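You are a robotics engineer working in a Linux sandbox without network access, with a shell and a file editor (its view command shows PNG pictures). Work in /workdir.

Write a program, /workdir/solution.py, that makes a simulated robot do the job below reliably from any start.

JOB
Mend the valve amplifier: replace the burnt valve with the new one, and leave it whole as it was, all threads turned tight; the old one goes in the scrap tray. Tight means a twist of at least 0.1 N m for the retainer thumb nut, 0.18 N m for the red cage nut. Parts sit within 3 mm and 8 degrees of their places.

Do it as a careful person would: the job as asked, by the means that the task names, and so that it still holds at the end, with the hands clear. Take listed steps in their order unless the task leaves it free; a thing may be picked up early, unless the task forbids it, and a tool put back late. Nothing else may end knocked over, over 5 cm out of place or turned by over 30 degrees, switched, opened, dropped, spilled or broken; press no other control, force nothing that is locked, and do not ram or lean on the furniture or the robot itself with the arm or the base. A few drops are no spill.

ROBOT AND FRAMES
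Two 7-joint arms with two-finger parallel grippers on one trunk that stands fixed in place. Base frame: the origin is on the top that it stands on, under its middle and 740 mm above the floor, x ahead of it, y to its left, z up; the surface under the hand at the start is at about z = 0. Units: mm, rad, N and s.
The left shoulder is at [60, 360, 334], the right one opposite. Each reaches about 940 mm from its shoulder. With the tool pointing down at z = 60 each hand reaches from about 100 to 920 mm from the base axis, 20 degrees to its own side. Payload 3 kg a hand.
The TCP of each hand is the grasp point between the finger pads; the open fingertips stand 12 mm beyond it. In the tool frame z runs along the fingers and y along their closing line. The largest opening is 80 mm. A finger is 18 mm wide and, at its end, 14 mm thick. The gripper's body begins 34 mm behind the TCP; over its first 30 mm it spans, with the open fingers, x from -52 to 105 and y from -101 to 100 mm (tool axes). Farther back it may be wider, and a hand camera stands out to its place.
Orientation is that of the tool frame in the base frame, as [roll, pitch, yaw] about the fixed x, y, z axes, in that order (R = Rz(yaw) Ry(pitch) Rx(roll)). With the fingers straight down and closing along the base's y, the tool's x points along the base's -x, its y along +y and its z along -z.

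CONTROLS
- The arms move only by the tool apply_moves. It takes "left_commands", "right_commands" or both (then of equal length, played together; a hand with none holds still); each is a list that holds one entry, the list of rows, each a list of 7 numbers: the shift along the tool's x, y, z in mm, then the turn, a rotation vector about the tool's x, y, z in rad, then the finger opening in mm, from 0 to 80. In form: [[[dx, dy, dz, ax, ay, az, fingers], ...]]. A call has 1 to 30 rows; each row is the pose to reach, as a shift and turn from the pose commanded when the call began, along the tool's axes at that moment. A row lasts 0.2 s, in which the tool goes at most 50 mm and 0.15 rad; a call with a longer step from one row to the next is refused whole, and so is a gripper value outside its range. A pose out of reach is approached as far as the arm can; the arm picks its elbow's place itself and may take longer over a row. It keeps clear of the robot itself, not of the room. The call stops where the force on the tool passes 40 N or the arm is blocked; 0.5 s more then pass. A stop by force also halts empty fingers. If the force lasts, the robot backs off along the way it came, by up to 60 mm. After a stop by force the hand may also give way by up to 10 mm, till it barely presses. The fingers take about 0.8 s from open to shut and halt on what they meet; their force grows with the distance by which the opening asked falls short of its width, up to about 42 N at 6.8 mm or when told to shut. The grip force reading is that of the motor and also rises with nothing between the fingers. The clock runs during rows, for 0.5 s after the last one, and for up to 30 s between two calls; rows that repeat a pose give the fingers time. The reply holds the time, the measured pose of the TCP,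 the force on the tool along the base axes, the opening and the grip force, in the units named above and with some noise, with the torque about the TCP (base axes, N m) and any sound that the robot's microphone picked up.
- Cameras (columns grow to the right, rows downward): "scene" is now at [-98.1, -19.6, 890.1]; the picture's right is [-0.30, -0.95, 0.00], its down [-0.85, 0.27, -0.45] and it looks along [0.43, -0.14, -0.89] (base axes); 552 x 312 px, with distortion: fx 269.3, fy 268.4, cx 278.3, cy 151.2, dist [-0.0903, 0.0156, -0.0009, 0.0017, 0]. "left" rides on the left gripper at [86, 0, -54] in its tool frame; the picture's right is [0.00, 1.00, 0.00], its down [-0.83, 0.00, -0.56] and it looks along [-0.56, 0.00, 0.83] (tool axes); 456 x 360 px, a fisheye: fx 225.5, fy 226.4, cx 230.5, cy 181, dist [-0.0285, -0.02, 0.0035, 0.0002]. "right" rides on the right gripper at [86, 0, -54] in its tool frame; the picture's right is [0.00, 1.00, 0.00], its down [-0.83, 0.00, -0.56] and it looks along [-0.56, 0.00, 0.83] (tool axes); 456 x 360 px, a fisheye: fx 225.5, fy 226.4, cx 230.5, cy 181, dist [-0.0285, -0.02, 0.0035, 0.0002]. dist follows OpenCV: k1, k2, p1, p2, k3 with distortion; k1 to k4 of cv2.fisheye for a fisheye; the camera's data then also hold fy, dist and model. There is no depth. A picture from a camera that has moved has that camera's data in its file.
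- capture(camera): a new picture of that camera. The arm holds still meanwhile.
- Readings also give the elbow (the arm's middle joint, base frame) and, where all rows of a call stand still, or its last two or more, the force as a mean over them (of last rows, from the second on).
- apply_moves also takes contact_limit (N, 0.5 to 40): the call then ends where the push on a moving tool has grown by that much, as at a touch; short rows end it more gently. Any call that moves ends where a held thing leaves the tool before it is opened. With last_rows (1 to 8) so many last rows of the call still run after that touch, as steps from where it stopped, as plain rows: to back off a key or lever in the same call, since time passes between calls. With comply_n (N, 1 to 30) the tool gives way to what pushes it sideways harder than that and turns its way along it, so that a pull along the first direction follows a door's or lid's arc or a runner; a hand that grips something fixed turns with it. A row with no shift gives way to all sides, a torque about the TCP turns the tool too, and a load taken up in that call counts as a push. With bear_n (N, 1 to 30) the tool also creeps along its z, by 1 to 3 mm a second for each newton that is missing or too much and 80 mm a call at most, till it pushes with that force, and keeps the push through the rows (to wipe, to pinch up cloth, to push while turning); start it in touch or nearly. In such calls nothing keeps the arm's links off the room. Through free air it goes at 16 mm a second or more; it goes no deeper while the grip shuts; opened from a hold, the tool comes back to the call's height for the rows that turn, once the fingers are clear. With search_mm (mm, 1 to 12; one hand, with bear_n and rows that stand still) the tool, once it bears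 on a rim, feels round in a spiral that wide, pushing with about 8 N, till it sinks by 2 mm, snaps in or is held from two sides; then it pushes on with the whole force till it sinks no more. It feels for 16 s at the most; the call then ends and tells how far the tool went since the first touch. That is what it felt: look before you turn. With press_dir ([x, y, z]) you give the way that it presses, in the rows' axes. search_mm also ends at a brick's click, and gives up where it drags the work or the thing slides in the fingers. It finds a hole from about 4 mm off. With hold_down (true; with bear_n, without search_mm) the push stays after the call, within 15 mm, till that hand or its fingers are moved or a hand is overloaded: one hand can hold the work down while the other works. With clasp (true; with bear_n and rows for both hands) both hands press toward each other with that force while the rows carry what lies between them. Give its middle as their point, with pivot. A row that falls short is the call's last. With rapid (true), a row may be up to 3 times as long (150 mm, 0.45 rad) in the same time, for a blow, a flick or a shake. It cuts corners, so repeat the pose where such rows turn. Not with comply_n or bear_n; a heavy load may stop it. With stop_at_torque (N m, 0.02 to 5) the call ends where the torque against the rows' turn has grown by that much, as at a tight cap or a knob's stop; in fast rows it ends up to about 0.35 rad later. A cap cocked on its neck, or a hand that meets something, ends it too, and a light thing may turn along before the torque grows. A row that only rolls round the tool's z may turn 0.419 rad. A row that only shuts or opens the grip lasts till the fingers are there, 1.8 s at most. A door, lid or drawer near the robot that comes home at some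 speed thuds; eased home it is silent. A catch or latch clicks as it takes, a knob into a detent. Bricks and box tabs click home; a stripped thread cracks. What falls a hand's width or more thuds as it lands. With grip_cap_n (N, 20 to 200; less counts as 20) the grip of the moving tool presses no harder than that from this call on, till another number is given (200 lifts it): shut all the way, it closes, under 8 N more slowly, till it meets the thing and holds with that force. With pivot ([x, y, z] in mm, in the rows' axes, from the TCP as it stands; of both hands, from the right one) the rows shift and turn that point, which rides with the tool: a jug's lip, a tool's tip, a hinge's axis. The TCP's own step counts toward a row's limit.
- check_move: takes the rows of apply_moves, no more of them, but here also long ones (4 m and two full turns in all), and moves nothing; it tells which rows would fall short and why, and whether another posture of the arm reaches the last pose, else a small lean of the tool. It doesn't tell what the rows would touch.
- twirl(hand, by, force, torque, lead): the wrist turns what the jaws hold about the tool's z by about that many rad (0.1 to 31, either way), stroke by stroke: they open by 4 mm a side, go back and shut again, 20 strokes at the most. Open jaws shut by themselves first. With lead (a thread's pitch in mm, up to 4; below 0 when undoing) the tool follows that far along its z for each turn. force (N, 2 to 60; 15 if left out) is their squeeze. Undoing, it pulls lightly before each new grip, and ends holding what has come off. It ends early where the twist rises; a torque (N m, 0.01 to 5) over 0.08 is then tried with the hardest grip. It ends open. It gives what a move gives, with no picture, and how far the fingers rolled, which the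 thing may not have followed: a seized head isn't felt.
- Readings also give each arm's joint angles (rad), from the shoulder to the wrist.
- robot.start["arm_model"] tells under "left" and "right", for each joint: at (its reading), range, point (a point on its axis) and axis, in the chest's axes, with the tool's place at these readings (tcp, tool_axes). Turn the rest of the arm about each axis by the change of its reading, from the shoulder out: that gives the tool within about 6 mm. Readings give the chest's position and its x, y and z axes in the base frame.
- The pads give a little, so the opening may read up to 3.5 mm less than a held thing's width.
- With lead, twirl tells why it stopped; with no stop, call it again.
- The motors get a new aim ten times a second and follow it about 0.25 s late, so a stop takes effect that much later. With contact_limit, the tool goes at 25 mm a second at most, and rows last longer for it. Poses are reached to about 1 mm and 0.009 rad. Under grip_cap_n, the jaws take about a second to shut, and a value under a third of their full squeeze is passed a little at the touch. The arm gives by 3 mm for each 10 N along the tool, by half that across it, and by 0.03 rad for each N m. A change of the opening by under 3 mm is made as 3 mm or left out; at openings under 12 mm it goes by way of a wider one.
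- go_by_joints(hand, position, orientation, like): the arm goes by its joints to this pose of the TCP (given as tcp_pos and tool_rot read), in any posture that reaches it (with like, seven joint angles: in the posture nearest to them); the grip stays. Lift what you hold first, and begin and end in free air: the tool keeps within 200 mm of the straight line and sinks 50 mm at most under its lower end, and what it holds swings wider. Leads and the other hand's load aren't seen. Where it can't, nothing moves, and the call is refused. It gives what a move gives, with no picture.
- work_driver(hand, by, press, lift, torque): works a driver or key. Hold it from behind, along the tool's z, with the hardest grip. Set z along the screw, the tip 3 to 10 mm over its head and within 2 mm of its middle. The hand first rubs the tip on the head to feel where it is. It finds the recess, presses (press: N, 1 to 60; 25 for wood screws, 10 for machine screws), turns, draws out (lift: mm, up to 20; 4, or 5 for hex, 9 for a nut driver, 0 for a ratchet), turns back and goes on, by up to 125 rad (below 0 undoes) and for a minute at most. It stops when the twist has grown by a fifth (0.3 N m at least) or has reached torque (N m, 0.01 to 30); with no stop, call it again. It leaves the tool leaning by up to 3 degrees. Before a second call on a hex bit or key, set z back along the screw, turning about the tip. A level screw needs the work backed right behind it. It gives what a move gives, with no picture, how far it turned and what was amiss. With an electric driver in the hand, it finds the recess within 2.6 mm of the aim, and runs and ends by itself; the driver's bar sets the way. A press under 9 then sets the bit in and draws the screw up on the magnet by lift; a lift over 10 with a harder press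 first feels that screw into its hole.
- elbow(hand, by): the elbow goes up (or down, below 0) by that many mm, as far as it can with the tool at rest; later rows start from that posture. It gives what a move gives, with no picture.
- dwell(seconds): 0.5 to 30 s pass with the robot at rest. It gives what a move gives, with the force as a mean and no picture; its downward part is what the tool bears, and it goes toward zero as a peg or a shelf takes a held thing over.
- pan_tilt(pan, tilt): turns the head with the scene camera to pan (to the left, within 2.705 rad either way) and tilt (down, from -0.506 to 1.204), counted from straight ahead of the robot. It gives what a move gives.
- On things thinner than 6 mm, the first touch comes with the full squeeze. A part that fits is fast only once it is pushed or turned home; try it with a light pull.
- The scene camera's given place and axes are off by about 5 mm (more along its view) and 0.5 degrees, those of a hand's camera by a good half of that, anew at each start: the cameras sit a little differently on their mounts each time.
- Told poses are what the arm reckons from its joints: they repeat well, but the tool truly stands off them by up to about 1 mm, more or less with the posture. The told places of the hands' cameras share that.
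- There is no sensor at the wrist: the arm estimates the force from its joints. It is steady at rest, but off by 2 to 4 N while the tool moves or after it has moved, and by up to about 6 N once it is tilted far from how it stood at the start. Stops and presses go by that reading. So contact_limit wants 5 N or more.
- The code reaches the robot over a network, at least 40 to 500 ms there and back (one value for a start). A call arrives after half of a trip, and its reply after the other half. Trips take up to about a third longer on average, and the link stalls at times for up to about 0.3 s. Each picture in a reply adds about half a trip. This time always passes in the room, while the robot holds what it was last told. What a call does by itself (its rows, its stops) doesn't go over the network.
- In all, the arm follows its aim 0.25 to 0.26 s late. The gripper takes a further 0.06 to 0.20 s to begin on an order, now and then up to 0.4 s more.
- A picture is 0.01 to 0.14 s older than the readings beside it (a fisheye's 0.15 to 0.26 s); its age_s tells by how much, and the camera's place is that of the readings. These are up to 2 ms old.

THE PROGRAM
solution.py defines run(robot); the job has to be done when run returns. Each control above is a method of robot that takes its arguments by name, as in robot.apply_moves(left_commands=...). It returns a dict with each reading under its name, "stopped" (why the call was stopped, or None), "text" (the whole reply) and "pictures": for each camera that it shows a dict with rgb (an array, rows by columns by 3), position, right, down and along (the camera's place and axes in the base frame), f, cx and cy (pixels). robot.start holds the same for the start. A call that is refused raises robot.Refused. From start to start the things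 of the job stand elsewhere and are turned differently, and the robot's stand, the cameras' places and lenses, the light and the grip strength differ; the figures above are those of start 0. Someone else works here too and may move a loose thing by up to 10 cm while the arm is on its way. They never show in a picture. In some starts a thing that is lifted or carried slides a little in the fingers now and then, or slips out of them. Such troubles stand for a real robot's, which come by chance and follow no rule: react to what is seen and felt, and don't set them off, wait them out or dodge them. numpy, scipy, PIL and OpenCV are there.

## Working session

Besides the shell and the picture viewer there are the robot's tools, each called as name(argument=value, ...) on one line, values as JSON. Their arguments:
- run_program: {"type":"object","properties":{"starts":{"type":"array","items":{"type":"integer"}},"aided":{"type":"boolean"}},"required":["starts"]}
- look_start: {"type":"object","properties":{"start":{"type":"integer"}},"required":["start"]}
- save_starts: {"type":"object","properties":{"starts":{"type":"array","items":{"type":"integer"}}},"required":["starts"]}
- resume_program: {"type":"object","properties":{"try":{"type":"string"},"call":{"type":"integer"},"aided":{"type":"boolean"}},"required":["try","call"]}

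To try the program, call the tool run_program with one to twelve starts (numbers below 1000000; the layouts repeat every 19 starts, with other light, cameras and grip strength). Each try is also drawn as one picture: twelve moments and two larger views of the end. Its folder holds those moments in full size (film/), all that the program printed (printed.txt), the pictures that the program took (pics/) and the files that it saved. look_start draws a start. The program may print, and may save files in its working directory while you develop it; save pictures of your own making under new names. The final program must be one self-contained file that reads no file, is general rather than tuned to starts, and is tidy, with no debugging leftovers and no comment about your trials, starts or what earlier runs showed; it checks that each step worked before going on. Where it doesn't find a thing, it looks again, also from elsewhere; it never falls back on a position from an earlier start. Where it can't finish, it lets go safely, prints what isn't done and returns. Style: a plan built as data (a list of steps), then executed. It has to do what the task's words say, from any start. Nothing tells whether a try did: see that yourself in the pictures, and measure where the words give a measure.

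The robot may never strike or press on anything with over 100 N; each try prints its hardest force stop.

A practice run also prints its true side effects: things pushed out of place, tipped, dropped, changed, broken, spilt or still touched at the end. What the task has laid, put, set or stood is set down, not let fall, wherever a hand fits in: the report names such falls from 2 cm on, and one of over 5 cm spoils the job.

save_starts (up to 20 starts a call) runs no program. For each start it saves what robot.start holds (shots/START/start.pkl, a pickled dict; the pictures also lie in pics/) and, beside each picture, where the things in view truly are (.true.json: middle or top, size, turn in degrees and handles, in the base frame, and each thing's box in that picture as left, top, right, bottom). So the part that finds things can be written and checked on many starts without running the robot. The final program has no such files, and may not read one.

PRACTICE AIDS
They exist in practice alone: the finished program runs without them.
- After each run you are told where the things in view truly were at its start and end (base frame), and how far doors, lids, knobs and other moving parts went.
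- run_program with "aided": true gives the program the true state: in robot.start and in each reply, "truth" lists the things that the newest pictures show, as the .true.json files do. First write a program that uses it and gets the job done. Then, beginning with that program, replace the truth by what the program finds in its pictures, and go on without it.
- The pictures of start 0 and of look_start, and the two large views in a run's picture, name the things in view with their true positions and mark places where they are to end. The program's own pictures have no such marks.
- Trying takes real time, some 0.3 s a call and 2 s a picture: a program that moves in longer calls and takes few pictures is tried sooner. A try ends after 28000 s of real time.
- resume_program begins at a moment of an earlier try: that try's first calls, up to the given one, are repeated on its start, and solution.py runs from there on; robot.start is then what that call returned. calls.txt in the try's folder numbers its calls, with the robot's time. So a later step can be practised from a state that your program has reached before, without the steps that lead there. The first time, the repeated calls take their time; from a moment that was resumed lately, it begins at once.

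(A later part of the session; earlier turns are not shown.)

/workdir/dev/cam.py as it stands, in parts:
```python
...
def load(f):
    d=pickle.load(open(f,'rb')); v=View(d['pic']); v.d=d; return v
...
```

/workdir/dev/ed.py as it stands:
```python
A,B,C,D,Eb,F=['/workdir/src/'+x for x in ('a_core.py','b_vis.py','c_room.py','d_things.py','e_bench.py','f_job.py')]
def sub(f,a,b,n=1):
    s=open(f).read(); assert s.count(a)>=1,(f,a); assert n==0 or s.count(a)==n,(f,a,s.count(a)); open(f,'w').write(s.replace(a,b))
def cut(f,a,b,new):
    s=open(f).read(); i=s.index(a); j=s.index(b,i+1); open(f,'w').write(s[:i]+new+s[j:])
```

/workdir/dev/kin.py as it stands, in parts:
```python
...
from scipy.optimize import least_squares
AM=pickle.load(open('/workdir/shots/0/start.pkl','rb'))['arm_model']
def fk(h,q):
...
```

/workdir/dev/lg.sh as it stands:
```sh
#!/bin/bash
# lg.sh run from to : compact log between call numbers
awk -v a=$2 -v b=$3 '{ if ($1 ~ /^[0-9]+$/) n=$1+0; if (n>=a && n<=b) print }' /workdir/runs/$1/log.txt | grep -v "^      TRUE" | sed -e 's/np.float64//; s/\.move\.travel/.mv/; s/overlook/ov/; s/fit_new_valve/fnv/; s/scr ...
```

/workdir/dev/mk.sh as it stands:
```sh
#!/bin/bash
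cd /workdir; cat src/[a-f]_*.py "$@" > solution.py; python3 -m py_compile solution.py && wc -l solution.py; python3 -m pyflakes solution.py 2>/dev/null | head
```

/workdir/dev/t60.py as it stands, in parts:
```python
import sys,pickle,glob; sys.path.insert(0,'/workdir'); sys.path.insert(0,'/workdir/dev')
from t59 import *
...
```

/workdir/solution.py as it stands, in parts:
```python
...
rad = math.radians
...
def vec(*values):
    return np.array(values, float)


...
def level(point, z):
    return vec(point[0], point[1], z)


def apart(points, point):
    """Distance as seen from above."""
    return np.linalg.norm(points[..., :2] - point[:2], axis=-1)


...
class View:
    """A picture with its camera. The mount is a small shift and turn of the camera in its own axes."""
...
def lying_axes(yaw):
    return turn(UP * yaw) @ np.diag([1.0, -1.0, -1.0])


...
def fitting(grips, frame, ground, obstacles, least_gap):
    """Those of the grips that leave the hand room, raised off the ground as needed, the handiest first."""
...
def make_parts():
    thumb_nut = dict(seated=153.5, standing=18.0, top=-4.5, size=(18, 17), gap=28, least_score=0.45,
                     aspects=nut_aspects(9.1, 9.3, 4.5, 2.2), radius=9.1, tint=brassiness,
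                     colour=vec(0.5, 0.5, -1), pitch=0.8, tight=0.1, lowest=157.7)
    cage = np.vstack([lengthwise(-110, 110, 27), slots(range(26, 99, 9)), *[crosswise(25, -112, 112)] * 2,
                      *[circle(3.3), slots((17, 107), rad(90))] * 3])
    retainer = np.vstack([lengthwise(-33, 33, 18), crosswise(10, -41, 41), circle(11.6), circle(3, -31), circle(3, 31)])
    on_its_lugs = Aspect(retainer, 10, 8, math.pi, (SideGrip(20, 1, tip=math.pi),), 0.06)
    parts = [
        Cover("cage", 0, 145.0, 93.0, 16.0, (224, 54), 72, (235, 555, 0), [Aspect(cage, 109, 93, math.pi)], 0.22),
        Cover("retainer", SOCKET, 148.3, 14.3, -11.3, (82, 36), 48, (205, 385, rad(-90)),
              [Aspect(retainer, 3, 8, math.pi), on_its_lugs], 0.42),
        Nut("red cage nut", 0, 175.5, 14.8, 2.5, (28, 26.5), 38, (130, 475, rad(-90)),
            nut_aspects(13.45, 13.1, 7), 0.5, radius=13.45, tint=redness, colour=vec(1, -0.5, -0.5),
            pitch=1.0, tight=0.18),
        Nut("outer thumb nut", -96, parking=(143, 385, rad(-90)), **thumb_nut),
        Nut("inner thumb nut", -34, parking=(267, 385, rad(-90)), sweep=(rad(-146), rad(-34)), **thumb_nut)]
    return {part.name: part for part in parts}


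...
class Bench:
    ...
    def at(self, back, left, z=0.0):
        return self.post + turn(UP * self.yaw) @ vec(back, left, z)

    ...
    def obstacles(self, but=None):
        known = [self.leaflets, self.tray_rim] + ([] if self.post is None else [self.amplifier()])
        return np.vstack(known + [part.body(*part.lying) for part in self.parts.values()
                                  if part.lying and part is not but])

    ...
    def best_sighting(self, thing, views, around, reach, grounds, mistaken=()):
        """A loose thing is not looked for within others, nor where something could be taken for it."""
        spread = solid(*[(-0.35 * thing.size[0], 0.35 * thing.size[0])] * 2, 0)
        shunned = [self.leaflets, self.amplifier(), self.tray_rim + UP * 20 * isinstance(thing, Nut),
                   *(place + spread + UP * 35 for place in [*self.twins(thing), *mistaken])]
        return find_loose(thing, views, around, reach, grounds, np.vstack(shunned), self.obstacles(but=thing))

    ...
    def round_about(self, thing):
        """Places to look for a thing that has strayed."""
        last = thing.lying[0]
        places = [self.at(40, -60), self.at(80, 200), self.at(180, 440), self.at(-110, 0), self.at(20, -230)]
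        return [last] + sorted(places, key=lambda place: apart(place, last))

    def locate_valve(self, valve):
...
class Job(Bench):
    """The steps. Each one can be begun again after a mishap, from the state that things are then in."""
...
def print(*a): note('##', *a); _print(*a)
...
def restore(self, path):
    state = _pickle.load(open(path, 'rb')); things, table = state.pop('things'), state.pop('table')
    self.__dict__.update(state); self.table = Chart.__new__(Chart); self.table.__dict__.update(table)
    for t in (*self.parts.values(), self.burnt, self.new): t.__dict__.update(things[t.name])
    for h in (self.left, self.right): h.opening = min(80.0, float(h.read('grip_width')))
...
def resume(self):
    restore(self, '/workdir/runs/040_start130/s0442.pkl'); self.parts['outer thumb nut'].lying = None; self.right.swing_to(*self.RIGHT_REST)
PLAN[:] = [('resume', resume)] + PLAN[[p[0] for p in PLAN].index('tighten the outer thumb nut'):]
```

```bash
cd /workdir; dev/lg.sh 041_start130 300 720 200 | grep "STEP\|shift_seen (\|start_thread\.[^t]\|start_thread \|square_up (\|twirl (\|put_back.lower" | sed 's/do_up.start_thread.//' | grep -v "settle\|CHK" | cut -c1-190; cat > dev/t61.py <<'EOF'
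import sys,pickle; sys.path.insert(0,'/workdir')
from solution import *
import solution
class R: start=pickle.load(open('/workdir/shots/0/start.pkl','rb'))
J=Job(R); restore(J,'/workdir/runs/040_start130/s0442.pkl'); J.post=vec(252.6,64.2,0); J.yaw-=rad(0.77)
nut=J.parts['outer thumb nut']; nut.lying=(vec(255,-34,153.8),0); nut.astray=True
V=lambda *ns:[View(d['pic'],d['mount']) for d in (pickle.load(open('/workdir/runs/040_start130/c%04d.pkl'%n,'rb')) for n in ns)]
def show(t,s): print(t,round(s.score,2),np.round(s.position,1),'ground',round(s.ground,1),[a is s.aspect for a in nut.aspects].index(True))
for ns,pl in (((523,526,529),nut.lying[0]),((532,535,538),J.at(40,-60)),((559,562,565),J.at(20,-230)),((586,589,592),J.at(-110,0))):
    show('wide %s'%(ns,),J.best_sighting(nut,V(*ns),pl,160,J.GROUNDS))
for ns,g in (((514,517,520),140),((541,544,547),135),((532,535,538),135),((486,489,492),135),((604,607,610),120)):
    p=vec(262,-33,0)
    for reach in (40,4): s=J.best_sighting(nut,V(*ns),p,reach,g+np.arange(-8,9,2)); p=s.position
    show('close %s'%(ns,),s)
for g in (132,135,137,140):
    frame=level(vec(262,-33.7,0),g+nut.aspects[0].middle),lying_axes(0); ob=J.obstacles(but=nut)
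    for kind in (onward_grips,plain_grips,raking_grips):
        G=fitting(kind(nut,nut.aspects[0]),frame,g,ob,2.5)
        print(g,kind.__name__,len(G),[(round(x.short,1),round(math.degrees(x.spin)),round(math.degrees(x.pitch)),round(math.degrees(x.lean)),x.aside) for x in G[:4]])
EOF
python3 dev/t61.py 2>&1 | grep -v "^   >"
```

```text
425 t1459 lower_onto.move L [250.9 -31.2 187.6] yaw 30 F [0.1 0.7 1.5] Tz -0.24 w 15.7 39.1 q [-0.3 -0.6 1.4 2.5 0.8 0.8 1.1] ez608   
428 t1463 lower_onto.feel L [252.2 -31.9 179.2] yaw 30 F [1.1 -0.2 1.6] Tz -0.28 w 15.7 38.2 q [-0.3 -0.5 1.5 2.5 0.8 0.8 1.1] ez609 CL8  
432 t1470 lower_onto.feel L [251.3 -31.7 168.0] yaw 30 F [0.7 -0.6 2.8] Tz -0.15 w 15.7 37.8 q [-0.4 -0.5 1.5 2.6 0.8 0.8 1.1] ez609 CL8 STOP row 6 touch
433 t1474 lower_onto L [250.0 -33.1 160.8] yaw 30 F [0.5 0.4 2.9] Tz -0.1 w 15.7 37.6 q [-0.4 -0.5 1.6 2.6 0.8 0.8 1.1] ez609 {'bear_n': 6 'search_mm': 4} STOP row 3 it sank and bea
434 t1475 L [250.0 -33.1 160.7] yaw 30 F [-0.2 1.7 6.1] Tz -0.09 w 15.7 37.9 q [-0.4 -0.5 1.6 2.6 0.8 0.8 1.1] ez609   
435 t1477 roll_to L [250.5 -32.2 160.4] yaw -80 F [-1.5 7.4 9.6] Tz -0.18 w 15.7 38.1 q [-0.3 -0.1 1.4 2.6 0.2 0.6 -0.4] ez649   
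436 t1478 comes_up L [250.2 -32.0 160.5] yaw -80 F [4.6 -3.4 -8.0] Tz -0.29 w 15.7 38.5 q [-0.3 -0.1 1.4 2.6 0.2 0.6 -0.4] ez649   
437 t1478 comes_up L [250.3 -32.1 160.4] yaw -80 F [-3.9 8.7 11.7] Tz -0.28 w 15.7 37.7 q [-0.3 -0.1 1.4 2.6 0.2 0.6 -0.4] ez649   
438 t1480 release.fingers L [250.2 -32.0 160.4] yaw -80 F [-0.5 -0.1 2.0] Tz -0.3 w 27.8 0.1 q [-0.3 -0.1 1.4 2.6 0.2 0.6 -0.4] ez649   
439 t1481 release.back_off L [250.3 -33.4 184.4] yaw -80 F [0.6 0.3 -1.2] Tz -0.29 w 27.8 0.0 q [-0.1 -0.2 1.3 2.6 0.4 0.7 -0.5] ez648   
   > twirl (False True)
   > twirl (False True)
   > twirl (False True)
   > twirl (False True)
   > twirl (True True)
STEP 487 do_up outer thumb nut True
   > shift_seen ([-1.0 0.0] -0.19 'net' [-1.0 0.0] -0.19)
STEP 496 realign True
519 t1664 lower_onto.move L [251.2 30.6 210.7] yaw -35 F [1.4 0.4 1.3] Tz -0.17 w 15.9 38.0 q [0.3 -0.4 0.8 2.7 0.5 0.8 0.1] ez644   
522 t1669 lower_onto.feel L [251.5 30.0 178.2] yaw -35 F [1.0 -0.7 3.1] Tz -0.25 w 15.9 38.0 q [0.2 -0.3 0.9 2.8 0.4 0.6 0.1] ez650 CL8  
524 t1674 lower_onto.feel L [250.8 29.9 158.3] yaw -35 F [-0.1 -0.2 3.2] Tz -0.21 w 15.9 38.0 q [0.2 -0.2 0.9 2.8 0.4 0.6 0.2] ez652 CL8 STOP row 9 touch
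525 t1674 L [250.9 29.9 158.2] yaw -35 F [-4.1 0.3 6.6] Tz -0.22 w 15.9 38.2 q [0.2 -0.2 0.9 2.8 0.4 0.6 0.2] ez653   
526 t1676 roll_to L [251.7 30.1 158.0] yaw -145 F [0.7 1.7 6.1] Tz -0.23 w 15.9 38.1 q [0.5 -0.2 0.6 2.8 0.2 0.5 -1.6] ez657   
527 t1677 comes_up L [251.7 30.1 158.0] yaw -145 F [2.2 -0.8 -2.8] Tz -0.23 w 15.9 38.1 q [0.5 -0.2 0.6 2.8 0.2 0.5 -1.6] ez657   
528 t1678 comes_up L [251.7 30.0 158.0] yaw -145 F [0.1 1.8 5.2] Tz -0.22 w 15.9 37.5 q [0.5 -0.2 0.6 2.8 0.2 0.5 -1.6] ez657   
529 t1679 release.fingers L [251.6 29.8 157.2] yaw -145 F [1.5 -0.6 2.2] Tz -0.19 w 28.1 0.1 q [0.5 -0.2 0.6 2.8 0.2 0.5 -1.6] ez657   
530 t1680 release.back_off L [251.5 30.2 181.8] yaw -145 F [1.5 -1.1 0.9] Tz -0.27 w 28.1 0.0 q [0.5 -0.3 0.6 2.8 0.2 0.6 -1.7] ez657   
   > twirl (False True)
   > twirl (False True)
   > twirl (False True)
   > twirl (True True)
STEP 596 do_up inner thumb nut True
   > shift_seen ([-0.7 -0.1] -0.01 'net' [-0.7 -0.1] -0.01)
STEP 608 square_up True
622 t1870 put_back.lower_onto.move L [250.2 65.0 284.5] yaw -91 F [-0.3 -0.3 -1.4] Tz -0.32 w 53.9 37.8 q [0.8 -0.6 0.2 2.7 0.1 1.0 -0.7] ez644   
626 t1881 put_back.lower_onto.feel L [252.5 63.5 165.4] yaw -91 F [-0.6 -0.5 -0.2] Tz -0.02 w 53.9 37.9 q [0.8 -0.3 0.2 2.9 0.1 0.5 -0.7] ez660 CL8  
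629 t1886 put_back.lower_onto.feel L [252.2 63.6 145.3] yaw -91 F [0.0 -0.1 3.8] Tz -0.2 w 53.9 37.6 q [0.8 -0.2 0.2 2.9 0.1 0.5 -0.7] ez660 CL8  
STEP 634 put_back cage True
656 t1930 lower_onto.move L [252.8 63.5 206.2] yaw 37 F [1.4 0.8 1.1] Tz -0.15 w 26.4 37.8 q [0.1 -0.7 1.0 2.8 0.7 0.9 1.1] ez609   
660 t1936 lower_onto.feel L [252.7 64.4 202.1] yaw 37 F [0.5 -1.3 2.2] Tz -0.26 w 26.4 38.3 q [0.1 -0.6 1.0 2.8 0.7 0.9 1.1] ez611 CL8  
662 t1939 lower_onto.feel L [252.2 63.7 186.5] yaw 37 F [-0.8 -2.0 0.2] Tz -0.3 w 26.4 38.0 q [0.0 -0.6 1.1 2.8 0.8 0.8 1.1] ez617 CL8 STOP row 8 touch
663 t1945 lower_onto L [251.8 63.7 181.7] yaw 36 F [1.1 -1.8 2.2] Tz -0.19 w 26.1 38.2 q [0.0 -0.6 1.1 2.8 0.8 0.8 1.1] ez619 {'bear_n': 6 'search_mm': 4} STOP row 3 it sank and bea
664 t1946 L [251.8 63.7 181.6] yaw 36 F [0.3 -0.9 5.4] Tz -0.19 w 26.1 38.2 q [0.0 -0.6 1.1 2.8 0.8 0.8 1.1] ez619   
665 t1948 roll_to L [251.8 63.8 181.3] yaw -73 F [-0.3 1.0 5.9] Tz -0.24 w 26.1 37.6 q [0.4 -0.4 0.7 2.8 0.4 0.6 -0.6] ez649   
666 t1948 comes_up L [251.8 63.8 181.4] yaw -73 F [1.9 -2.3 -3.8] Tz -0.23 w 26.1 38.0 q [0.3 -0.4 0.7 2.8 0.4 0.6 -0.6] ez649   
667 t1949 comes_up L [251.8 63.8 181.4] yaw -73 F [-0.7 1.3 4.9] Tz -0.21 w 26.1 37.7 q [0.3 -0.4 0.7 2.8 0.4 0.6 -0.6] ez649   
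668 t1950 release.fingers L [252.2 63.9 180.4] yaw -73 F [-0.1 -0.2 1.2] Tz -0.19 w 38.3 0.0 q [0.3 -0.4 0.7 2.8 0.4 0.6 -0.6] ez650   
669 t1952 release.back_off L [251.9 64.2 204.9] yaw -73 F [0.8 -0.4 -1.7] Tz -0.47 w 38.3 0.1 q [0.4 -0.5 0.7 2.8 0.4 0.7 -0.6] ez644   
   > twirl (False True)
   > twirl (False True)
   > twirl (False True)
   > twirl (False True)
   > twirl (True True)
STEP 711 do_up red cage nut True
STEP 712 draw_back True
wide (523, 526, 529) 0.23 [263.2 -33.4 148.5] ground 135.0 0
wide (532, 535, 538) 0.67 [263.  -33.8 148.5] ground 135.0 0
wide (559, 562, 565) 0.78 [263.  -32.1 148.5] ground 135.0 0
wide (586, 589, 592) 0.93 [265.1 -34.5 148.5] ground 135.0 0
close (514, 517, 520) 0.18 [252.  -4. 147.] ground 134.0 2
close (541, 544, 547) 0.17 [252.8  -4.4 148. ] ground 135.0 2
close (532, 535, 538) 0.69 [263.1 -33.3 150.5] ground 137.0 0
close (486, 489, 492) 0.83 [263.1 -33.8 148.5] ground 135.0 0
close (604, 607, 610) 0.56 [262.7 -33.1 141.5] ground 128.0 0
132 onward_grips 0 []
132 plain_grips 0 []
132 raking_grips 325 [(np.float64(5.3), 90, 0, 0, 13), (np.float64(5.3), 90, 0, 0, 26), (np.float64(5.3), 90, 0, 0, 13), (np.float64(5.3), 90, 0, 0, 26)]
135 onward_grips 0 []
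135 plain_grips 2 [(12.5, 45, 12, 10, 0.0), (12.5, 45, 12, 10, 0.0)]
135 raking_grips 423 [(np.float64(5.3), 15, 0, 0, -26), (np.float64(5.3), 15, 0, 0, -26), (np.float64(5.3), 105, 0, 0, 26), (np.float64(5.3), 105, 0, 0, 26)]
137 onward_grips 0 []
137 plain_grips 24 [(12.5, 0, 0, 10, 0.0), (12.5, 0, 0, 10, 0.0), (12.5, 30, 0, 10, 0.0), (12.5, 30, 0, 10, 0.0)]
137 raking_grips 485 [(np.float64(5.3), 15, 0, 0, -26), (np.float64(5.3), 15, 0, 0, -26), (np.float64(5.3), 105, 0, 0, 26), (np.float64(5.3), 105, 0, 0, 26)]
140 onward_grips 0 []
140 plain_grips 77 [(12.5, 0, 0, 10, 0.0), (12.5, 0, 0, 10, 0.0), (12.5, 15, 0, 10, 0.0), (12.5, 15, 0, 10, 0.0)]
140 raking_grips 680 [(np.float64(5.3), 15, 0, 0, -26), (np.float64(5.3), 15, 0, 0, -26), (np.float64(5.3), 105, 0, 0, 26), (np.float64(5.3), 105, 0, 0, 26)]
```

```bash
cd /workdir; cat > /tmp/e3.py <<'EOF'
import sys; sys.path.insert(0,'/workdir/dev')
from ed import *
sub(Eb,'''        places = [self.at(40, -60), self.at(80, 200), self.at(180, 440), self.at(-110, 0), self.at(20, -230)]
        return [last] + sorted(places, key=lambda place: apart(place, last))
''','''        places = [self.at(40, -60), self.at(80, 200), self.at(180, 440), self.at(-110, 0)]
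        return [last, *sorted(places, key=lambda place: apart(place, last)), self.at(20, -170)]
''')
EOF
python3 /tmp/e3.py; dev/mk.sh; awk 'length>120' solution.py; cp solution.py dev/clean_042.py; grep -n "open(\|pickle\|truth\|import os" solution.py
```

```text
1962 solution.py
```

run_program(starts=[131,132,133,134,135,136,137,138,139,140,141,142])

```text
start 131: the program ran to its end; ended at 1467 s after 844 calls; force stops 0; side effects: none; picture: runs/042_start131/film.png
truly, at the start (base frame, mm): valve cage middle [304.0, -88.0, 107.0], turned -90.0 degrees; new valve middle [203.0, -257.0, 15.0], turned 159.0 degrees; red cage nut middle [304.0, -88.0, 170.0], turned -90.0 degrees; burnt valve middle [304.0, -153.0, 96.0], turned -90.0 degrees; scrap top [296.0, 155.0, 4.0], turned -75.0 degrees; leaflet middle [575.0, -31.0, 133.0], turned -86.0 degrees; red bar magnet middle [421.0, -433.0, 13.0], turned -90.0 degrees; brass base plate middle [348.0, -485.0, 31.0], turned -90.0 degrees; blue bar magnet middle [421.0, -537.0, 13.0], turned -90.0 degrees; cover board middle [331.0, -485.0, 8.0], turned -90.0 degrees; pickup cover middle [248.0, -485.0, 25.0], turned -90.0 degrees; valve holding block middle [316.0, -295.0, 11.0], turned -90.0 degrees; leaflet middle [620.0, -710.0, 133.0], turned -90.0 degrees
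truly, at the end (base frame, mm): valve cage middle [303.0, -87.0, 107.0], turned -91.0 degrees; red cage nut middle [303.0, -87.0, 170.0], turned -96.0 degrees; burnt valve middle [289.0, 148.0, 19.0], turned -30.0 degrees; scrap top [296.0, 155.0, 4.0], turned -75.0 degrees; valve amplifier middle [348.0, -90.0, 87.0], turned -90.0 degrees; valve amplifier tone knob middle [252.0, -84.0, 32.0], turned to 0.0 degrees (shut 0.0, open 300.0); valve amplifier volume knob middle [253.0, -27.0, 32.0], turned to 0.0 degrees (shut 0.0, open 300.0); leaflet middle [575.0, -31.0, 133.0], turned -86.0 degrees; valve holding block middle [316.0, -295.0, 11.0], turned -90.0 degrees; pickup cover middle [248.0, -485.0, 25.0], turned -90.0 degrees; brass base plate middle [348.0, -485.0, 31.0], turned -90.0 degrees; scrap tray middle [296.0, 155.0, 15.0], turned -75.0 degrees; blue bar magnet middle [421.0, -537.0, 13.0], turned -90.0 degrees; cover board middle [331.0, -485.0, 8.0], turned -90.0 degrees; red bar magnet middle [421.0, -433.0, 13.0], turned -90.0 degrees
truly, parts that move: valve amplifier tone knob turns from 0 (shut) to 300 (open) degrees: 0 at the start, 0 to 0 on the way, 0 at the end; valve amplifier volume knob turns from 0 (shut) to 300 (open) degrees: 0 at the start, 0 to 0 on the way, 0 at the end
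Mishap: the retainer is no longer where it stood.
Mishap: the cage is no longer where it stood.
The amplifier is mended.

start 132: the program ran to its end; ended at 1664 s after 1058 calls; force stops 1, the hardest at 40 N; side effects: none; picture: runs/042_start132/film.png
truly, at the start (base frame, mm): valve cage middle [254.0, -38.0, 107.0], turned -90.0 degrees; new valve middle [187.0, -248.0, 15.0], turned -11.0 degrees; red cage nut middle [254.0, -38.0, 170.0], turned -90.0 degrees; burnt valve middle [254.0, -103.0, 96.0], turned -90.0 degrees; scrap top [291.0, 238.0, 4.0], turned -118.0 degrees; leaflet middle [505.0, 13.0, 133.0], turned -90.0 degrees; red bar magnet middle [371.0, -383.0, 13.0], turned -90.0 degrees; blue bar magnet middle [371.0, -487.0, 13.0], turned -90.0 degrees; brass base plate middle [298.0, -435.0, 31.0], turned -90.0 degrees; cover board middle [281.0, -435.0, 8.0], turned -90.0 degrees; leaflet middle [570.0, -660.0, 133.0], turned -90.0 degrees; pickup cover middle [198.0, -435.0, 25.0], turned -90.0 degrees; valve holding block middle [238.0, -258.0, 11.0], turned -91.0 degrees
truly, at the end (base frame, mm): valve retainer middle [457.0, 376.0, 5.0], turned 90.0 degrees; valve cage middle [489.0, 500.0, 55.0], turned 0.0 degrees; new valve middle [277.0, 235.0, 19.0], turned -18.0 degrees; retainer thumb nut middle [395.0, 346.0, 7.0], turned -111.0 degrees; red cage nut middle [385.0, 435.0, 9.0], turned -128.0 degrees; burnt valve middle [253.0, -103.0, 97.0], turned -70.0 degrees; scrap top [291.0, 238.0, 4.0], turned -118.0 degrees; valve amplifier middle [298.0, -40.0, 87.0], turned -90.0 degrees; leaflet middle [525.0, 10.0, 133.0], turned -87.0 degrees; valve amplifier tone knob middle [203.0, -35.0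, 32.0], turned to 0.0 degrees (shut 0.0, open 300.0); valve amplifier volume knob middle [203.0, 22.0, 32.0], turned to 0.0 degrees (shut 0.0, open 300.0); valve holding block middle [238.0, -258.0, 11.0], turned -91.0 degrees; blue bar magnet middle [371.0, -487.0, 13.0], turned -90.0 degrees; leaflet middle [570.0, -660.0, 133.0], turned -90.0 degrees; brass base plate middle [298.0, -435.0, 31.0], turned -90.0 degrees; pickup cover middle [198.0, -435.0, 25.0], turned -90.0 degrees
truly, parts that move: valve amplifier tone knob turns from 0 (shut) to 300 (open) degrees: 0 at the start, 0 to 0 on the way, 0 at the end; valve amplifier volume knob turns from 0 (shut) to 300 (open) degrees: 0 at the start, 0 to 0 on the way, 0 at the end
Mishap: the left hand lost what it held.
Mishap: the new valve is not found.
Mishap: the new valve is not found.
Mishap: the new valve is not found.
Mishap: there is no room for the fingers at the new valve.
Mishap: there is no room for the fingers at the new valve.
Mishap: stopped in row 18 (left hand): the force on the tool passed its limit at 40 N (the readings are from after the stop); the commanded pose is now the measured one.
Mishap: there is no room for the fingers at the new valve.
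Not done: plug in the new valve; find the studs; put the retainer back; find the outer stud; tighten the outer thumb nut; find the inner stud; tighten the inner thumb nut; find the thumb nuts again; put the cage back; tighten the red cage nut.

start 133: the program ran to its end; ended at 1613 s after 900 calls; force stops 0; side effects: none; picture: runs/042_start133/film.png
truly, at the start (base frame, mm): valve cage middle [304.0, -88.0, 107.0], turned -90.0 degrees; new valve middle [383.0, -320.0, 15.0], turned -158.0 degrees; red cage nut middle [304.0, -88.0, 170.0], turned -90.0 degrees; burnt valve middle [304.0, -153.0, 96.0], turned -90.0 degrees; scrap top [283.0, 161.0, 4.0], turned -114.0 degrees; leaflet middle [599.0, -154.0, 133.0], turned -87.0 degrees; red bar magnet middle [421.0, -433.0, 13.0], turned -90.0 degrees; brass base plate middle [348.0, -485.0, 31.0], turned -90.0 degrees; valve holding block middle [316.0, -295.0, 11.0], turned -90.0 degrees; blue bar magnet middle [421.0, -537.0, 13.0], turned -90.0 degrees; cover board middle [331.0, -485.0, 8.0], turned -90.0 degrees; pickup cover middle [248.0, -485.0, 25.0], turned -90.0 degrees; valve amplifier middle [349.0, -90.0, 87.0], turned -90.0 degrees; valve amplifier volume knob middle [253.0, -28.0, 32.0], turned to 0.0 degrees (shut 0.0, open 300.0); valve amplifier tone knob middle [253.0, -85.0, 32.0], turned to 0.0 degrees (shut 0.0, open 300.0)
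truly, at the end (base frame, mm): valve cage middle [302.0, -86.0, 107.0], turned -92.0 degrees; red cage nut middle [302.0, -86.0, 170.0], turned -98.0 degrees; burnt valve middle [273.0, 156.0, 19.0], turned -52.0 degrees; scrap top [283.0, 161.0, 4.0], turned -114.0 degrees; valve amplifier middle [346.0, -89.0, 87.0], turned -91.0 degrees; valve amplifier tone knob middle [251.0, -82.0, 32.0], turned to 0.0 degrees (shut 0.0, open 300.0); valve amplifier volume knob middle [252.0, -25.0, 32.0], turned to 0.0 degrees (shut 0.0, open 300.0); valve holding block middle [313.0, -295.0, 11.0], turned -91.0 degrees; leaflet middle [599.0, -154.0, 133.0], turned -87.0 degrees; pickup cover middle [248.0, -485.0, 25.0], turned -90.0 degrees; brass base plate middle [348.0, -485.0, 31.0], turned -90.0 degrees; scrap tray middle [283.0, 161.0, 15.0], turned -114.0 degrees; blue bar magnet middle [421.0, -537.0, 13.0], turned -90.0 degrees; cover board middle [331.0, -485.0, 8.0], turned -90.0 degrees; red bar magnet middle [421.0, -433.0, 13.0], turned -90.0 degrees
truly, parts that move: valve amplifier volume knob turns from 0 (shut) to 300 (open) degrees: 0 at the start, 0 to 0 on the way, 0 at the end; valve amplifier tone knob turns from 0 (shut) to 300 (open) degrees: 0 at the start, 0 to 0 on the way, 0 at the end
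Mishap: the fingers meet something on their way to the new valve.
Mishap: the inner thumb nut is no longer where it stood.
The amplifier is mended.

start 134: the program ran to its end; ended at 1435 s after 799 calls; force stops 0; side effects: none; picture: runs/042_start134/film.png
truly, at the start (base frame, mm): valve cage middle [254.0, 112.0, 107.0], turned -90.0 degrees; new valve middle [226.0, -117.0, 15.0], turned 110.0 degrees; red cage nut middle [254.0, 112.0, 170.0], turned -90.0 degrees; burnt valve middle [254.0, 47.0, 96.0], turned -90.0 degrees; scrap top [265.0, 389.0, 4.0], turned -87.0 degrees; leaflet middle [517.0, 113.0, 133.0], turned -94.0 degrees; scrap tray middle [265.0, 389.0, 15.0], turned -87.0 degrees
truly, at the end (base frame, mm): valve cage middle [252.0, 113.0, 107.0], turned -91.0 degrees; red cage nut middle [252.0, 112.0, 170.0], turned -140.0 degrees; burnt valve middle [253.0, 384.0, 19.0], turned -71.0 degrees; scrap top [265.0, 389.0, 4.0], turned -87.0 degrees; valve amplifier middle [297.0, 109.0, 87.0], turned -91.0 degrees; valve amplifier tone knob middle [202.0, 115.0, 32.0], turned to 0.0 degrees (shut 0.0, open 300.0); valve amplifier volume knob middle [202.0, 172.0, 32.0], turned to 0.0 degrees (shut 0.0, open 300.0); leaflet middle [517.0, 113.0, 133.0], turned -94.0 degrees; valve holding block middle [214.0, -70.0, 11.0], turned -68.0 degrees; black coil middle [306.0, -725.0, 15.0], turned -90.0 degrees; cream coil middle [364.0, -725.0, 15.0], turned -90.0 degrees; pole piece board middle [286.0, -725.0, 9.0], turned -90.0 degrees; leaflet middle [570.0, -510.0, 133.0], turned -90.0 degrees; scrap tray middle [265.0, 389.0, 15.0], turned -87.0 degrees
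truly, parts that move: valve amplifier tone knob turns from 0 (shut) to 300 (open) degrees: 0 at the start, 0 to 0 on the way, 0 at the end; valve amplifier volume knob turns from 0 (shut) to 300 (open) degrees: 0 at the start, 0 to 0 on the way, 0 at the end
Mishap: the retainer is no longer where it stood.
The amplifier is mended.

start 135: the program ran to its end; ended at 1364 s after 745 calls; force stops 0; side effects: none; picture: runs/042_start135/film.png
truly, at the start (base frame, mm): valve cage middle [304.0, 12.0, 107.0], turned -90.0 degrees; new valve middle [345.0, -251.0, 15.0], turned -83.0 degrees; red cage nut middle [304.0, 12.0, 170.0], turned -90.0 degrees; burnt valve middle [304.0, -53.0, 96.0], turned -90.0 degrees; scrap top [317.0, 248.0, 4.0], turned -89.0 degrees; leaflet middle [618.0, 119.0, 133.0], turned -91.0 degrees; red bar magnet middle [421.0, -333.0, 13.0], turned -90.0 degrees; blue bar magnet middle [421.0, -437.0, 13.0], turned -90.0 degrees; brass base plate middle [348.0, -385.0, 31.0], turned -90.0 degrees; leaflet middle [620.0, -610.0, 133.0], turned -90.0 degrees; cover board middle [331.0, -385.0, 8.0], turned -90.0 degrees; valve holding block middle [316.0, -195.0, 11.0], turned -90.0 degrees
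truly, at the end (base frame, mm): valve cage middle [304.0, 12.0, 107.0], turned -90.0 degrees; red cage nut middle [303.0, 12.0, 170.0], turned -129.0 degrees; burnt valve middle [311.0, 238.0, 19.0], turned -33.0 degrees; scrap top [317.0, 248.0, 4.0], turned -89.0 degrees; valve amplifier middle [348.0, 10.0, 87.0], turned -90.0 degrees; valve amplifier tone knob middle [253.0, 15.0, 32.0], turned to 0.0 degrees (shut 0.0, open 300.0); valve amplifier volume knob middle [253.0, 72.0, 32.0], turned to 0.0 degrees (shut 0.0, open 300.0); valve holding block middle [316.0, -195.0, 11.0], turned -90.0 degrees; scrap tray middle [317.0, 248.0, 15.0], turned -89.0 degrees; leaflet middle [618.0, 119.0, 133.0], turned -91.0 degrees; pickup cover middle [248.0, -385.0, 25.0], turned -90.0 degrees; blue bar magnet middle [421.0, -437.0, 13.0], turned -90.0 degrees; brass base plate middle [348.0, -385.0, 31.0], turned -90.0 degrees; leaflet middle [620.0, -610.0, 133.0], turned -90.0 degrees; black coil middle [356.0, -825.0, 15.0], turned -90.0 degrees
truly, parts that move: valve amplifier tone knob turns from 0 (shut) to 300 (open) degrees: 0 at the start, 0 to 0 on the way, 0 at the end; valve amplifier volume knob turns from 0 (shut) to 300 (open) degrees: 0 at the start, 0 to 0 on the way, 0 at the end
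Mishap: the left hand lost what it held.
The amplifier is mended.

start 136: the program ran to its end; ended at 216 s after 99 calls; force stops 0; side effects: va cage is still touched; picture: runs/042_start136/film.png
truly, at the start (base frame, mm): valve cage middle [304.0, -88.0, 107.0], turned -90.0 degrees; new valve middle [205.0, -142.0, 15.0], turned -129.0 degrees; red cage nut middle [304.0, -88.0, 170.0], turned -90.0 degrees; burnt valve middle [304.0, -153.0, 96.0], turned -90.0 degrees; scrap top [354.0, 178.0, 4.0], turned -90.0 degrees; leaflet middle [586.0, -97.0, 133.0], turned -99.0 degrees; red bar magnet middle [421.0, -433.0, 13.0], turned -90.0 degrees; brass base plate middle [348.0, -485.0, 31.0], turned -90.0 degrees; valve holding block middle [316.0, -295.0, 11.0], turned -90.0 degrees; valve amplifier middle [349.0, -90.0, 87.0], turned -90.0 degrees; cover board middle [331.0, -485.0, 8.0], turned -90.0 degrees; blue bar magnet middle [421.0, -537.0, 13.0], turned -90.0 degrees; pickup cover middle [248.0, -485.0, 25.0], turned -90.0 degrees; scrap tray middle [354.0, 178.0, 15.0], turned -90.0 degrees; valve amplifier volume knob middle [253.0, -28.0, 32.0], turned to 0.0 degrees (shut 0.0, open 300.0); valve amplifier tone knob middle [253.0, -85.0, 32.0], turned to 0.0 degrees (shut 0.0, open 300.0)
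truly, at the end (base frame, mm): valve retainer middle [304.0, -153.0, 139.0], turned -90.0 degrees; valve cage middle [491.0, 379.0, 271.0], turned 90.0 degrees; new valve middle [205.0, -142.0, 15.0], turned -129.0 degrees; retainer thumb nut middle [304.0, -122.0, 142.0], turned -90.0 degrees; retainer thumb nut middle [304.0, -184.0, 142.0], turned -90.0 degrees; red cage nut middle [433.0, 388.0, 9.0], turned -133.0 degrees; burnt valve middle [304.0, -153.0, 96.0], turned -90.0 degrees; scrap top [355.0, 178.0, 4.0], turned -90.0 degrees; pickup cover middle [248.0, -485.0, 25.0], turned -90.0 degrees; brass base plate middle [348.0, -485.0, 31.0], turned -90.0 degrees; scrap tray middle [355.0, 178.0, 15.0], turned -90.0 degrees; blue bar magnet middle [421.0, -537.0, 13.0], turned -90.0 degrees; cover board middle [331.0, -485.0, 8.0], turned -90.0 degrees; control plate middle [296.0, 585.0, 16.0], turned 0.0 degrees; red bar magnet middle [421.0, -433.0, 13.0], turned -90.0 degrees
truly, parts that move: valve amplifier volume knob turns from 0 (shut) to 300 (open) degrees: 0 at the start, 0 to 0 on the way, 0 at the end; valve amplifier tone knob turns from 0 (shut) to 300 (open) degrees: 0 at the start, 0 to 0 on the way, 0 at the end
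Mishap: there is no free place for the cage.
Mishap while freeing the hands: there is no free place for the cage.
Mishap while freeing the hands: there is no free place for the cage.
Not done: lift off the cage; find the thumb nuts; undo the outer thumb nut; undo the inner thumb nut; lift off the retainer; lay the burnt valve in the scrap tray; find the socket; plug in the new valve; find the studs; put the retainer back; find the outer stud; tighten the outer thumb nut; find the inner stud; tighten the inner thumb nut; find the thumb nuts again; put the cage back; tighten the red cage nut.

start 137: the program ran to its end; ended at 1437 s after 786 calls; force stops 0; side effects: none; picture: runs/042_start137/film.png
truly, at the start (base frame, mm): valve cage middle [304.0, -38.0, 107.0], turned -90.0 degrees; new valve middle [212.0, -113.0, 15.0], turned -80.0 degrees; red cage nut middle [304.0, -38.0, 170.0], turned -90.0 degrees; burnt valve middle [304.0, -103.0, 96.0], turned -90.0 degrees; scrap top [359.0, 206.0, 4.0], turned -100.0 degrees; leaflet middle [590.0, 3.0, 133.0], turned -87.0 degrees; red bar magnet middle [421.0, -383.0, 13.0], turned -90.0 degrees; scrap tray middle [359.0, 206.0, 15.0], turned -100.0 degrees
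truly, at the end (base frame, mm): valve cage middle [302.0, -38.0, 107.0], turned -90.0 degrees; red cage nut middle [303.0, -37.0, 170.0], turned -127.0 degrees; burnt valve middle [355.0, 202.0, 19.0], turned -19.0 degrees; scrap top [359.0, 206.0, 4.0], turned -100.0 degrees; pickup cover middle [248.0, -435.0, 25.0], turned -90.0 degrees; brass base plate middle [348.0, -435.0, 31.0], turned -90.0 degrees; blue bar magnet middle [421.0, -487.0, 13.0], turned -90.0 degrees; cover board middle [331.0, -435.0, 8.0], turned -90.0 degrees; leaflet middle [620.0, -660.0, 133.0], turned -90.0 degrees
truly, parts that move: valve amplifier tone knob turns from 0 (shut) to 300 (open) degrees: 0 at the start, 0 to 0 on the way, 0 at the end; valve amplifier volume knob turns from 0 (shut) to 300 (open) degrees: 0 at the start, 0 to 0 on the way, 0 at the end
The amplifier is mended.

start 138: the program ran to its end; ended at 1336 s after 744 calls; force stops 0; side effects: none; picture: runs/042_start138/film.png
truly, at the start (base frame, mm): valve cage middle [254.0, 12.0, 107.0], turned -90.0 degrees; new valve middle [230.0, -249.0, 15.0], turned 90.0 degrees; red cage nut middle [254.0, 12.0, 170.0], turned -90.0 degrees; burnt valve middle [254.0, -53.0, 96.0], turned -90.0 degrees; scrap top [309.0, 267.0, 4.0], turned -55.0 degrees; leaflet middle [515.0, -13.0, 133.0], turned -90.0 degrees; red bar magnet middle [371.0, -333.0, 13.0], turned -90.0 degrees
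truly, at the end (base frame, mm): valve cage middle [253.0, 14.0, 107.0], turned -91.0 degrees; red cage nut middle [252.0, 14.0, 170.0], turned -127.0 degrees; burnt valve middle [299.0, 265.0, 19.0], turned -49.0 degrees; scrap top [309.0, 267.0, 4.0], turned -55.0 degrees; valve amplifier middle [297.0, 11.0, 87.0], turned -91.0 degrees; valve amplifier tone knob middle [202.0, 17.0, 32.0], turned to 0.0 degrees (shut 0.0, open 300.0); valve amplifier volume knob middle [202.0, 74.0, 32.0], turned to 0.0 degrees (shut 0.0, open 300.0); leaflet middle [515.0, -13.0, 133.0], turned -90.0 degrees; valve holding block middle [266.0, -195.0, 11.0], turned -90.0 degrees; leaflet middle [570.0, -610.0, 133.0], turned -90.0 degrees; scrap tray middle [309.0, 267.0, 15.0], turned -55.0 degrees; blue bar magnet middle [371.0, -437.0, 13.0], turned -90.0 degrees; brass base plate middle [298.0, -385.0, 31.0], turned -90.0 degrees; pickup cover middle [198.0, -385.0, 25.0], turned -90.0 degrees; black coil middle [306.0, -825.0, 15.0], turned -90.0 degrees
truly, parts that move: valve amplifier tone knob turns from 0 (shut) to 300 (open) degrees: 0 at the start, 0 to 0 on the way, 0 at the end; valve amplifier volume knob turns from 0 (shut) to 300 (open) degrees: 0 at the start, 0 to 0 on the way, 0 at the end
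The amplifier is mended.

start 139: the program ran to its end; ended at 1630 s after 772 calls; force stops 1, the hardest at 42 N; side effects: none; picture: runs/042_start139/film.png
truly, at the start (base frame, mm): valve cage middle [304.0, -38.0, 107.0], turned -90.0 degrees; new valve middle [314.0, -214.0, 15.0], turned 170.0 degrees; red cage nut middle [304.0, -38.0, 170.0], turned -90.0 degrees; scrap top [361.0, 220.0, 4.0], turned -112.0 degrees; leaflet middle [580.0, -108.0, 133.0], turned -86.0 degrees; red bar magnet middle [421.0, -383.0, 13.0], turned -90.0 degrees; valve amplifier middle [349.0, -40.0, 87.0], turned -90.0 degrees; valve holding block middle [325.0, -289.0, 11.0], turned -93.0 degrees; brass base plate middle [348.0, -435.0, 31.0], turned -90.0 degrees; blue bar magnet middle [421.0, -487.0, 13.0], turned -90.0 degrees; cover board middle [331.0, -435.0, 8.0], turned -90.0 degrees; scrap tray middle [361.0, 220.0, 15.0], turned -112.0 degrees; pickup cover middle [248.0, -435.0, 25.0], turned -90.0 degrees
truly, at the end (base frame, mm): valve cage middle [299.0, -34.0, 107.0], turned -93.0 degrees; red cage nut middle [299.0, -34.0, 170.0], turned -126.0 degrees; burnt valve middle [355.0, 218.0, 19.0], turned -50.0 degrees; scrap top [361.0, 220.0, 4.0], turned -112.0 degrees; valve amplifier middle [344.0, -38.0, 87.0], turned -92.0 degrees; valve amplifier tone knob middle [249.0, -29.0, 32.0], turned to 0.0 degrees (shut 0.0, open 300.0); valve amplifier volume knob middle [251.0, 28.0, 32.0], turned to 0.0 degrees (shut 0.0, open 300.0); leaflet middle [580.0, -108.0, 133.0], turned -86.0 degrees; valve holding block middle [325.0, -289.0, 11.0], turned -93.0 degrees; pickup cover middle [248.0, -435.0, 25.0], turned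 -90.0 degrees; scrap tray middle [361.0, 220.0, 15.0], turned -112.0 degrees; brass base plate middle [348.0, -435.0, 31.0], turned -90.0 degrees; blue bar magnet middle [421.0, -487.0, 13.0], turned -90.0 degrees; cover board middle [331.0, -435.0, 8.0], turned -90.0 degrees; leaflet middle [620.0, -660.0, 133.0], turned -90.0 degrees
truly, parts that move: valve amplifier tone knob turns from 0 (shut) to 300 (open) degrees: 0 at the start, 0 to 0 on the way, 0 at the end; valve amplifier volume knob turns from 0 (shut) to 300 (open) degrees: 0 at the start, 0 to 0 on the way, 0 at the end
The amplifier is mended.

start 140: the program ran to its end; ended at 1620 s after 760 calls; force stops 0; side effects: none; picture: runs/042_start140/film.png
truly, at the start (base frame, mm): valve cage middle [254.0, -38.0, 107.0], turned -90.0 degrees; new valve middle [414.0, -234.0, 15.0], turned 7.0 degrees; red cage nut middle [254.0, -38.0, 170.0], turned -90.0 degrees; burnt valve middle [254.0, -103.0, 96.0], turned -90.0 degrees; scrap top [232.0, 230.0, 4.0], turned -91.0 degrees; leaflet middle [561.0, 2.0, 133.0], turned -93.0 degrees; valve holding block middle [353.0, -245.0, 11.0], turned -99.0 degrees; red bar magnet middle [371.0, -383.0, 13.0], turned -90.0 degrees
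truly, at the end (base frame, mm): valve cage middle [253.0, -37.0, 107.0], turned -90.0 degrees; red cage nut middle [253.0, -38.0, 170.0], turned -128.0 degrees; burnt valve middle [226.0, 220.0, 19.0], turned -33.0 degrees; scrap top [232.0, 230.0, 4.0], turned -91.0 degrees; valve amplifier middle [298.0, -40.0, 87.0], turned -90.0 degrees; valve amplifier tone knob middle [202.0, -34.0, 32.0], turned to 0.0 degrees (shut 0.0, open 300.0); valve amplifier volume knob middle [203.0, 23.0, 32.0], turned to 0.0 degrees (shut 0.0, open 300.0); leaflet middle [561.0, 2.0, 133.0], turned -93.0 degrees; valve holding block middle [353.0, -245.0, 11.0], turned -99.0 degrees; blue bar magnet middle [371.0, -487.0, 13.0], turned -90.0 degrees; leaflet middle [570.0, -660.0, 133.0], turned -90.0 degrees; brass base plate middle [298.0, -435.0, 31.0], turned -90.0 degrees; scrap tray middle [232.0, 230.0, 15.0], turned -91.0 degrees; pickup cover middle [198.0, -435.0, 25.0], turned -90.0 degrees; cover board middle [281.0, -435.0, 8.0], turned -90.0 degrees; red bar magnet middle [371.0, -383.0, 13.0], turned -90.0 degrees
truly, parts that move: valve amplifier tone knob turns from 0 (shut) to 300 (open) degrees: 0 at the start, 0 to 0 on the way, 0 at the end; valve amplifier volume knob turns from 0 (shut) to 300 (open) degrees: 0 at the start, 0 to 0 on the way, 0 at the end
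The amplifier is mended.

start 141: the program ran to its end; ended at 3022 s after 1782 calls; force stops 0; side effects: none; picture: runs/042_start141/film.png
truly, at the start (base frame, mm): valve cage middle [304.0, 62.0, 107.0], turned -90.0 degrees; new valve middle [213.0, -118.0, 15.0], turned 102.0 degrees; red cage nut middle [304.0, 62.0, 170.0], turned -90.0 degrees; burnt valve middle [304.0, -3.0, 96.0], turned -90.0 degrees; scrap top [328.0, 282.0, 4.0], turned -76.0 degrees; leaflet middle [613.0, 18.0, 133.0], turned -89.0 degrees; valve amplifier middle [349.0, 60.0, 87.0], turned -90.0 degrees; red bar magnet middle [421.0, -283.0, 13.0], turned -90.0 degrees; scrap tray middle [328.0, 282.0, 15.0], turned -76.0 degrees; valve amplifier volume knob middle [253.0, 122.0, 32.0], turned to 0.0 degrees (shut 0.0, open 300.0)
truly, at the end (base frame, mm): valve retainer middle [303.0, -2.0, 139.0], turned -90.0 degrees; valve cage middle [429.0, 270.0, 50.0], turned 12.0 degrees; new valve middle [303.0, -3.0, 96.0], turned -91.0 degrees; retainer thumb nut middle [303.0, 28.0, 142.0], turned -124.0 degrees; retainer thumb nut middle [303.0, -34.0, 142.0], turned -136.0 degrees; red cage nut middle [434.0, 536.0, 9.0], turned -141.0 degrees; burnt valve middle [321.0, 269.0, 19.0], turned -64.0 degrees; scrap top [323.0, 275.0, 4.0], turned -76.0 degrees; black coil middle [356.0, -775.0, 15.0], turned -90.0 degrees; pole piece board middle [336.0, -775.0, 9.0], turned -90.0 degrees; cream coil middle [414.0, -775.0, 15.0], turned -90.0 degrees; leaflet middle [620.0, -560.0, 133.0], turned -90.0 degrees
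truly, parts that move: valve amplifier volume knob turns from 0 (shut) to 300 (open) degrees: 0 at the start, 0 to 0 on the way, 0 at the end; valve amplifier tone knob turns from 0 (shut) to 300 (open) degrees: 0 at the start, 0 to 0 on the way, 0 at the end
Mishap: the left hand lost what it held.
Mishap: the cage is not found.
Mishap: the cage is not found.
Mishap: the cage is not found.
Mishap: the cage is not found.
Mishap: the cage is not found.
Mishap: the cage is not found.
Not done: put the cage back; tighten the red cage nut.

start 142: the program ran to its end; ended at 1403 s after 812 calls; force stops 1, the hardest at 40 N; side effects: none; picture: runs/042_start142/film.png
truly, at the start (base frame, mm): valve cage middle [304.0, 12.0, 107.0], turned -90.0 degrees; new valve middle [374.0, -184.0, 15.0], turned 168.0 degrees; red cage nut middle [304.0, 12.0, 170.0], turned -90.0 degrees; burnt valve middle [304.0, -53.0, 96.0], turned -90.0 degrees; scrap top [334.0, 224.0, 4.0], turned -89.0 degrees; red bar magnet middle [421.0, -333.0, 13.0], turned -90.0 degrees; blue bar magnet middle [421.0, -437.0, 13.0], turned -90.0 degrees; brass base plate middle [348.0, -385.0, 31.0], turned -90.0 degrees; leaflet middle [579.0, -41.0, 133.0], turned -97.0 degrees; cover board middle [331.0, -385.0, 8.0], turned -90.0 degrees; valve holding block middle [316.0, -195.0, 11.0], turned -90.0 degrees; leaflet middle [620.0, -610.0, 133.0], turned -90.0 degrees; pickup cover middle [248.0, -385.0, 25.0], turned -90.0 degrees
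truly, at the end (base frame, mm): valve cage middle [303.0, 12.0, 107.0], turned -90.0 degrees; red cage nut middle [303.0, 12.0, 170.0], turned -127.0 degrees; burnt valve middle [330.0, 215.0, 19.0], turned -22.0 degrees; scrap top [334.0, 224.0, 4.0], turned -89.0 degrees; valve amplifier middle [348.0, 10.0, 87.0], turned -90.0 degrees; valve amplifier tone knob middle [252.0, 16.0, 32.0], turned to 0.0 degrees (shut 0.0, open 300.0); valve amplifier volume knob middle [253.0, 73.0, 32.0], turned to 0.0 degrees (shut 0.0, open 300.0); leaflet middle [579.0, -41.0, 133.0], turned -97.0 degrees; valve holding block middle [316.0, -195.0, 11.0], turned -90.0 degrees; scrap tray middle [334.0, 224.0, 15.0], turned -89.0 degrees; pickup cover middle [248.0, -385.0, 25.0], turned -90.0 degrees; blue bar magnet middle [421.0, -437.0, 13.0], turned -90.0 degrees; brass base plate middle [348.0, -385.0, 31.0], turned -90.0 degrees; leaflet middle [620.0, -610.0, 133.0], turned -90.0 degrees; black coil middle [356.0, -825.0, 15.0], turned -90.0 degrees
truly, parts that move: valve amplifier tone knob turns from 0 (shut) to 300 (open) degrees: 0 at the start, 0 to 0 on the way, 0 at the end; valve amplifier volume knob turns from 0 (shut) to 300 (open) degrees: 0 at the start, 0 to 0 on the way, 0 at the end
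Mishap: the outer thumb nut is no longer where it stood.
The amplifier is mended.
```

```bash
cd /workdir; ls runs/042_start136 runs/042_start136/pics | head -60; sed -n 85,100p runs/042_start136/calls.txt | cut -c1-100
```

```text
runs/042_start136:
calls.txt
film
film.png
pics
printed.txt
solution.py

runs/042_start136/pics:
000_left.json
000_left.png
000_right.json
000_right.png
000_scene.json
000_scene.png
006_left.json
006_left.png
010_left.json
010_left.png
014_left.json
014_left.png
017_left.json
017_left.png
021_left.json
021_left.png
025_left.json
025_left.png
029_left.json
029_left.png
033_left.json
033_left.png
038_left.json
038_left.png
042_left.json
042_left.png
045_left.json
045_left.png
105_left.json
105_left.png
85 182.3 s apply_moves
86 184.0 s apply_moves
87 188.1 s apply_moves
88 190.3 s apply_moves
89 192.8 s apply_moves
90 193.4 s check_move
91 199.6 s apply_moves
92 201.6 s apply_moves
93 202.2 s check_move
94 204.8 s apply_moves
95 206.7 s apply_moves
96 207.2 s check_move
97 211.7 s apply_moves
98 213.5 s apply_moves
99 216.2 s apply_moves
```

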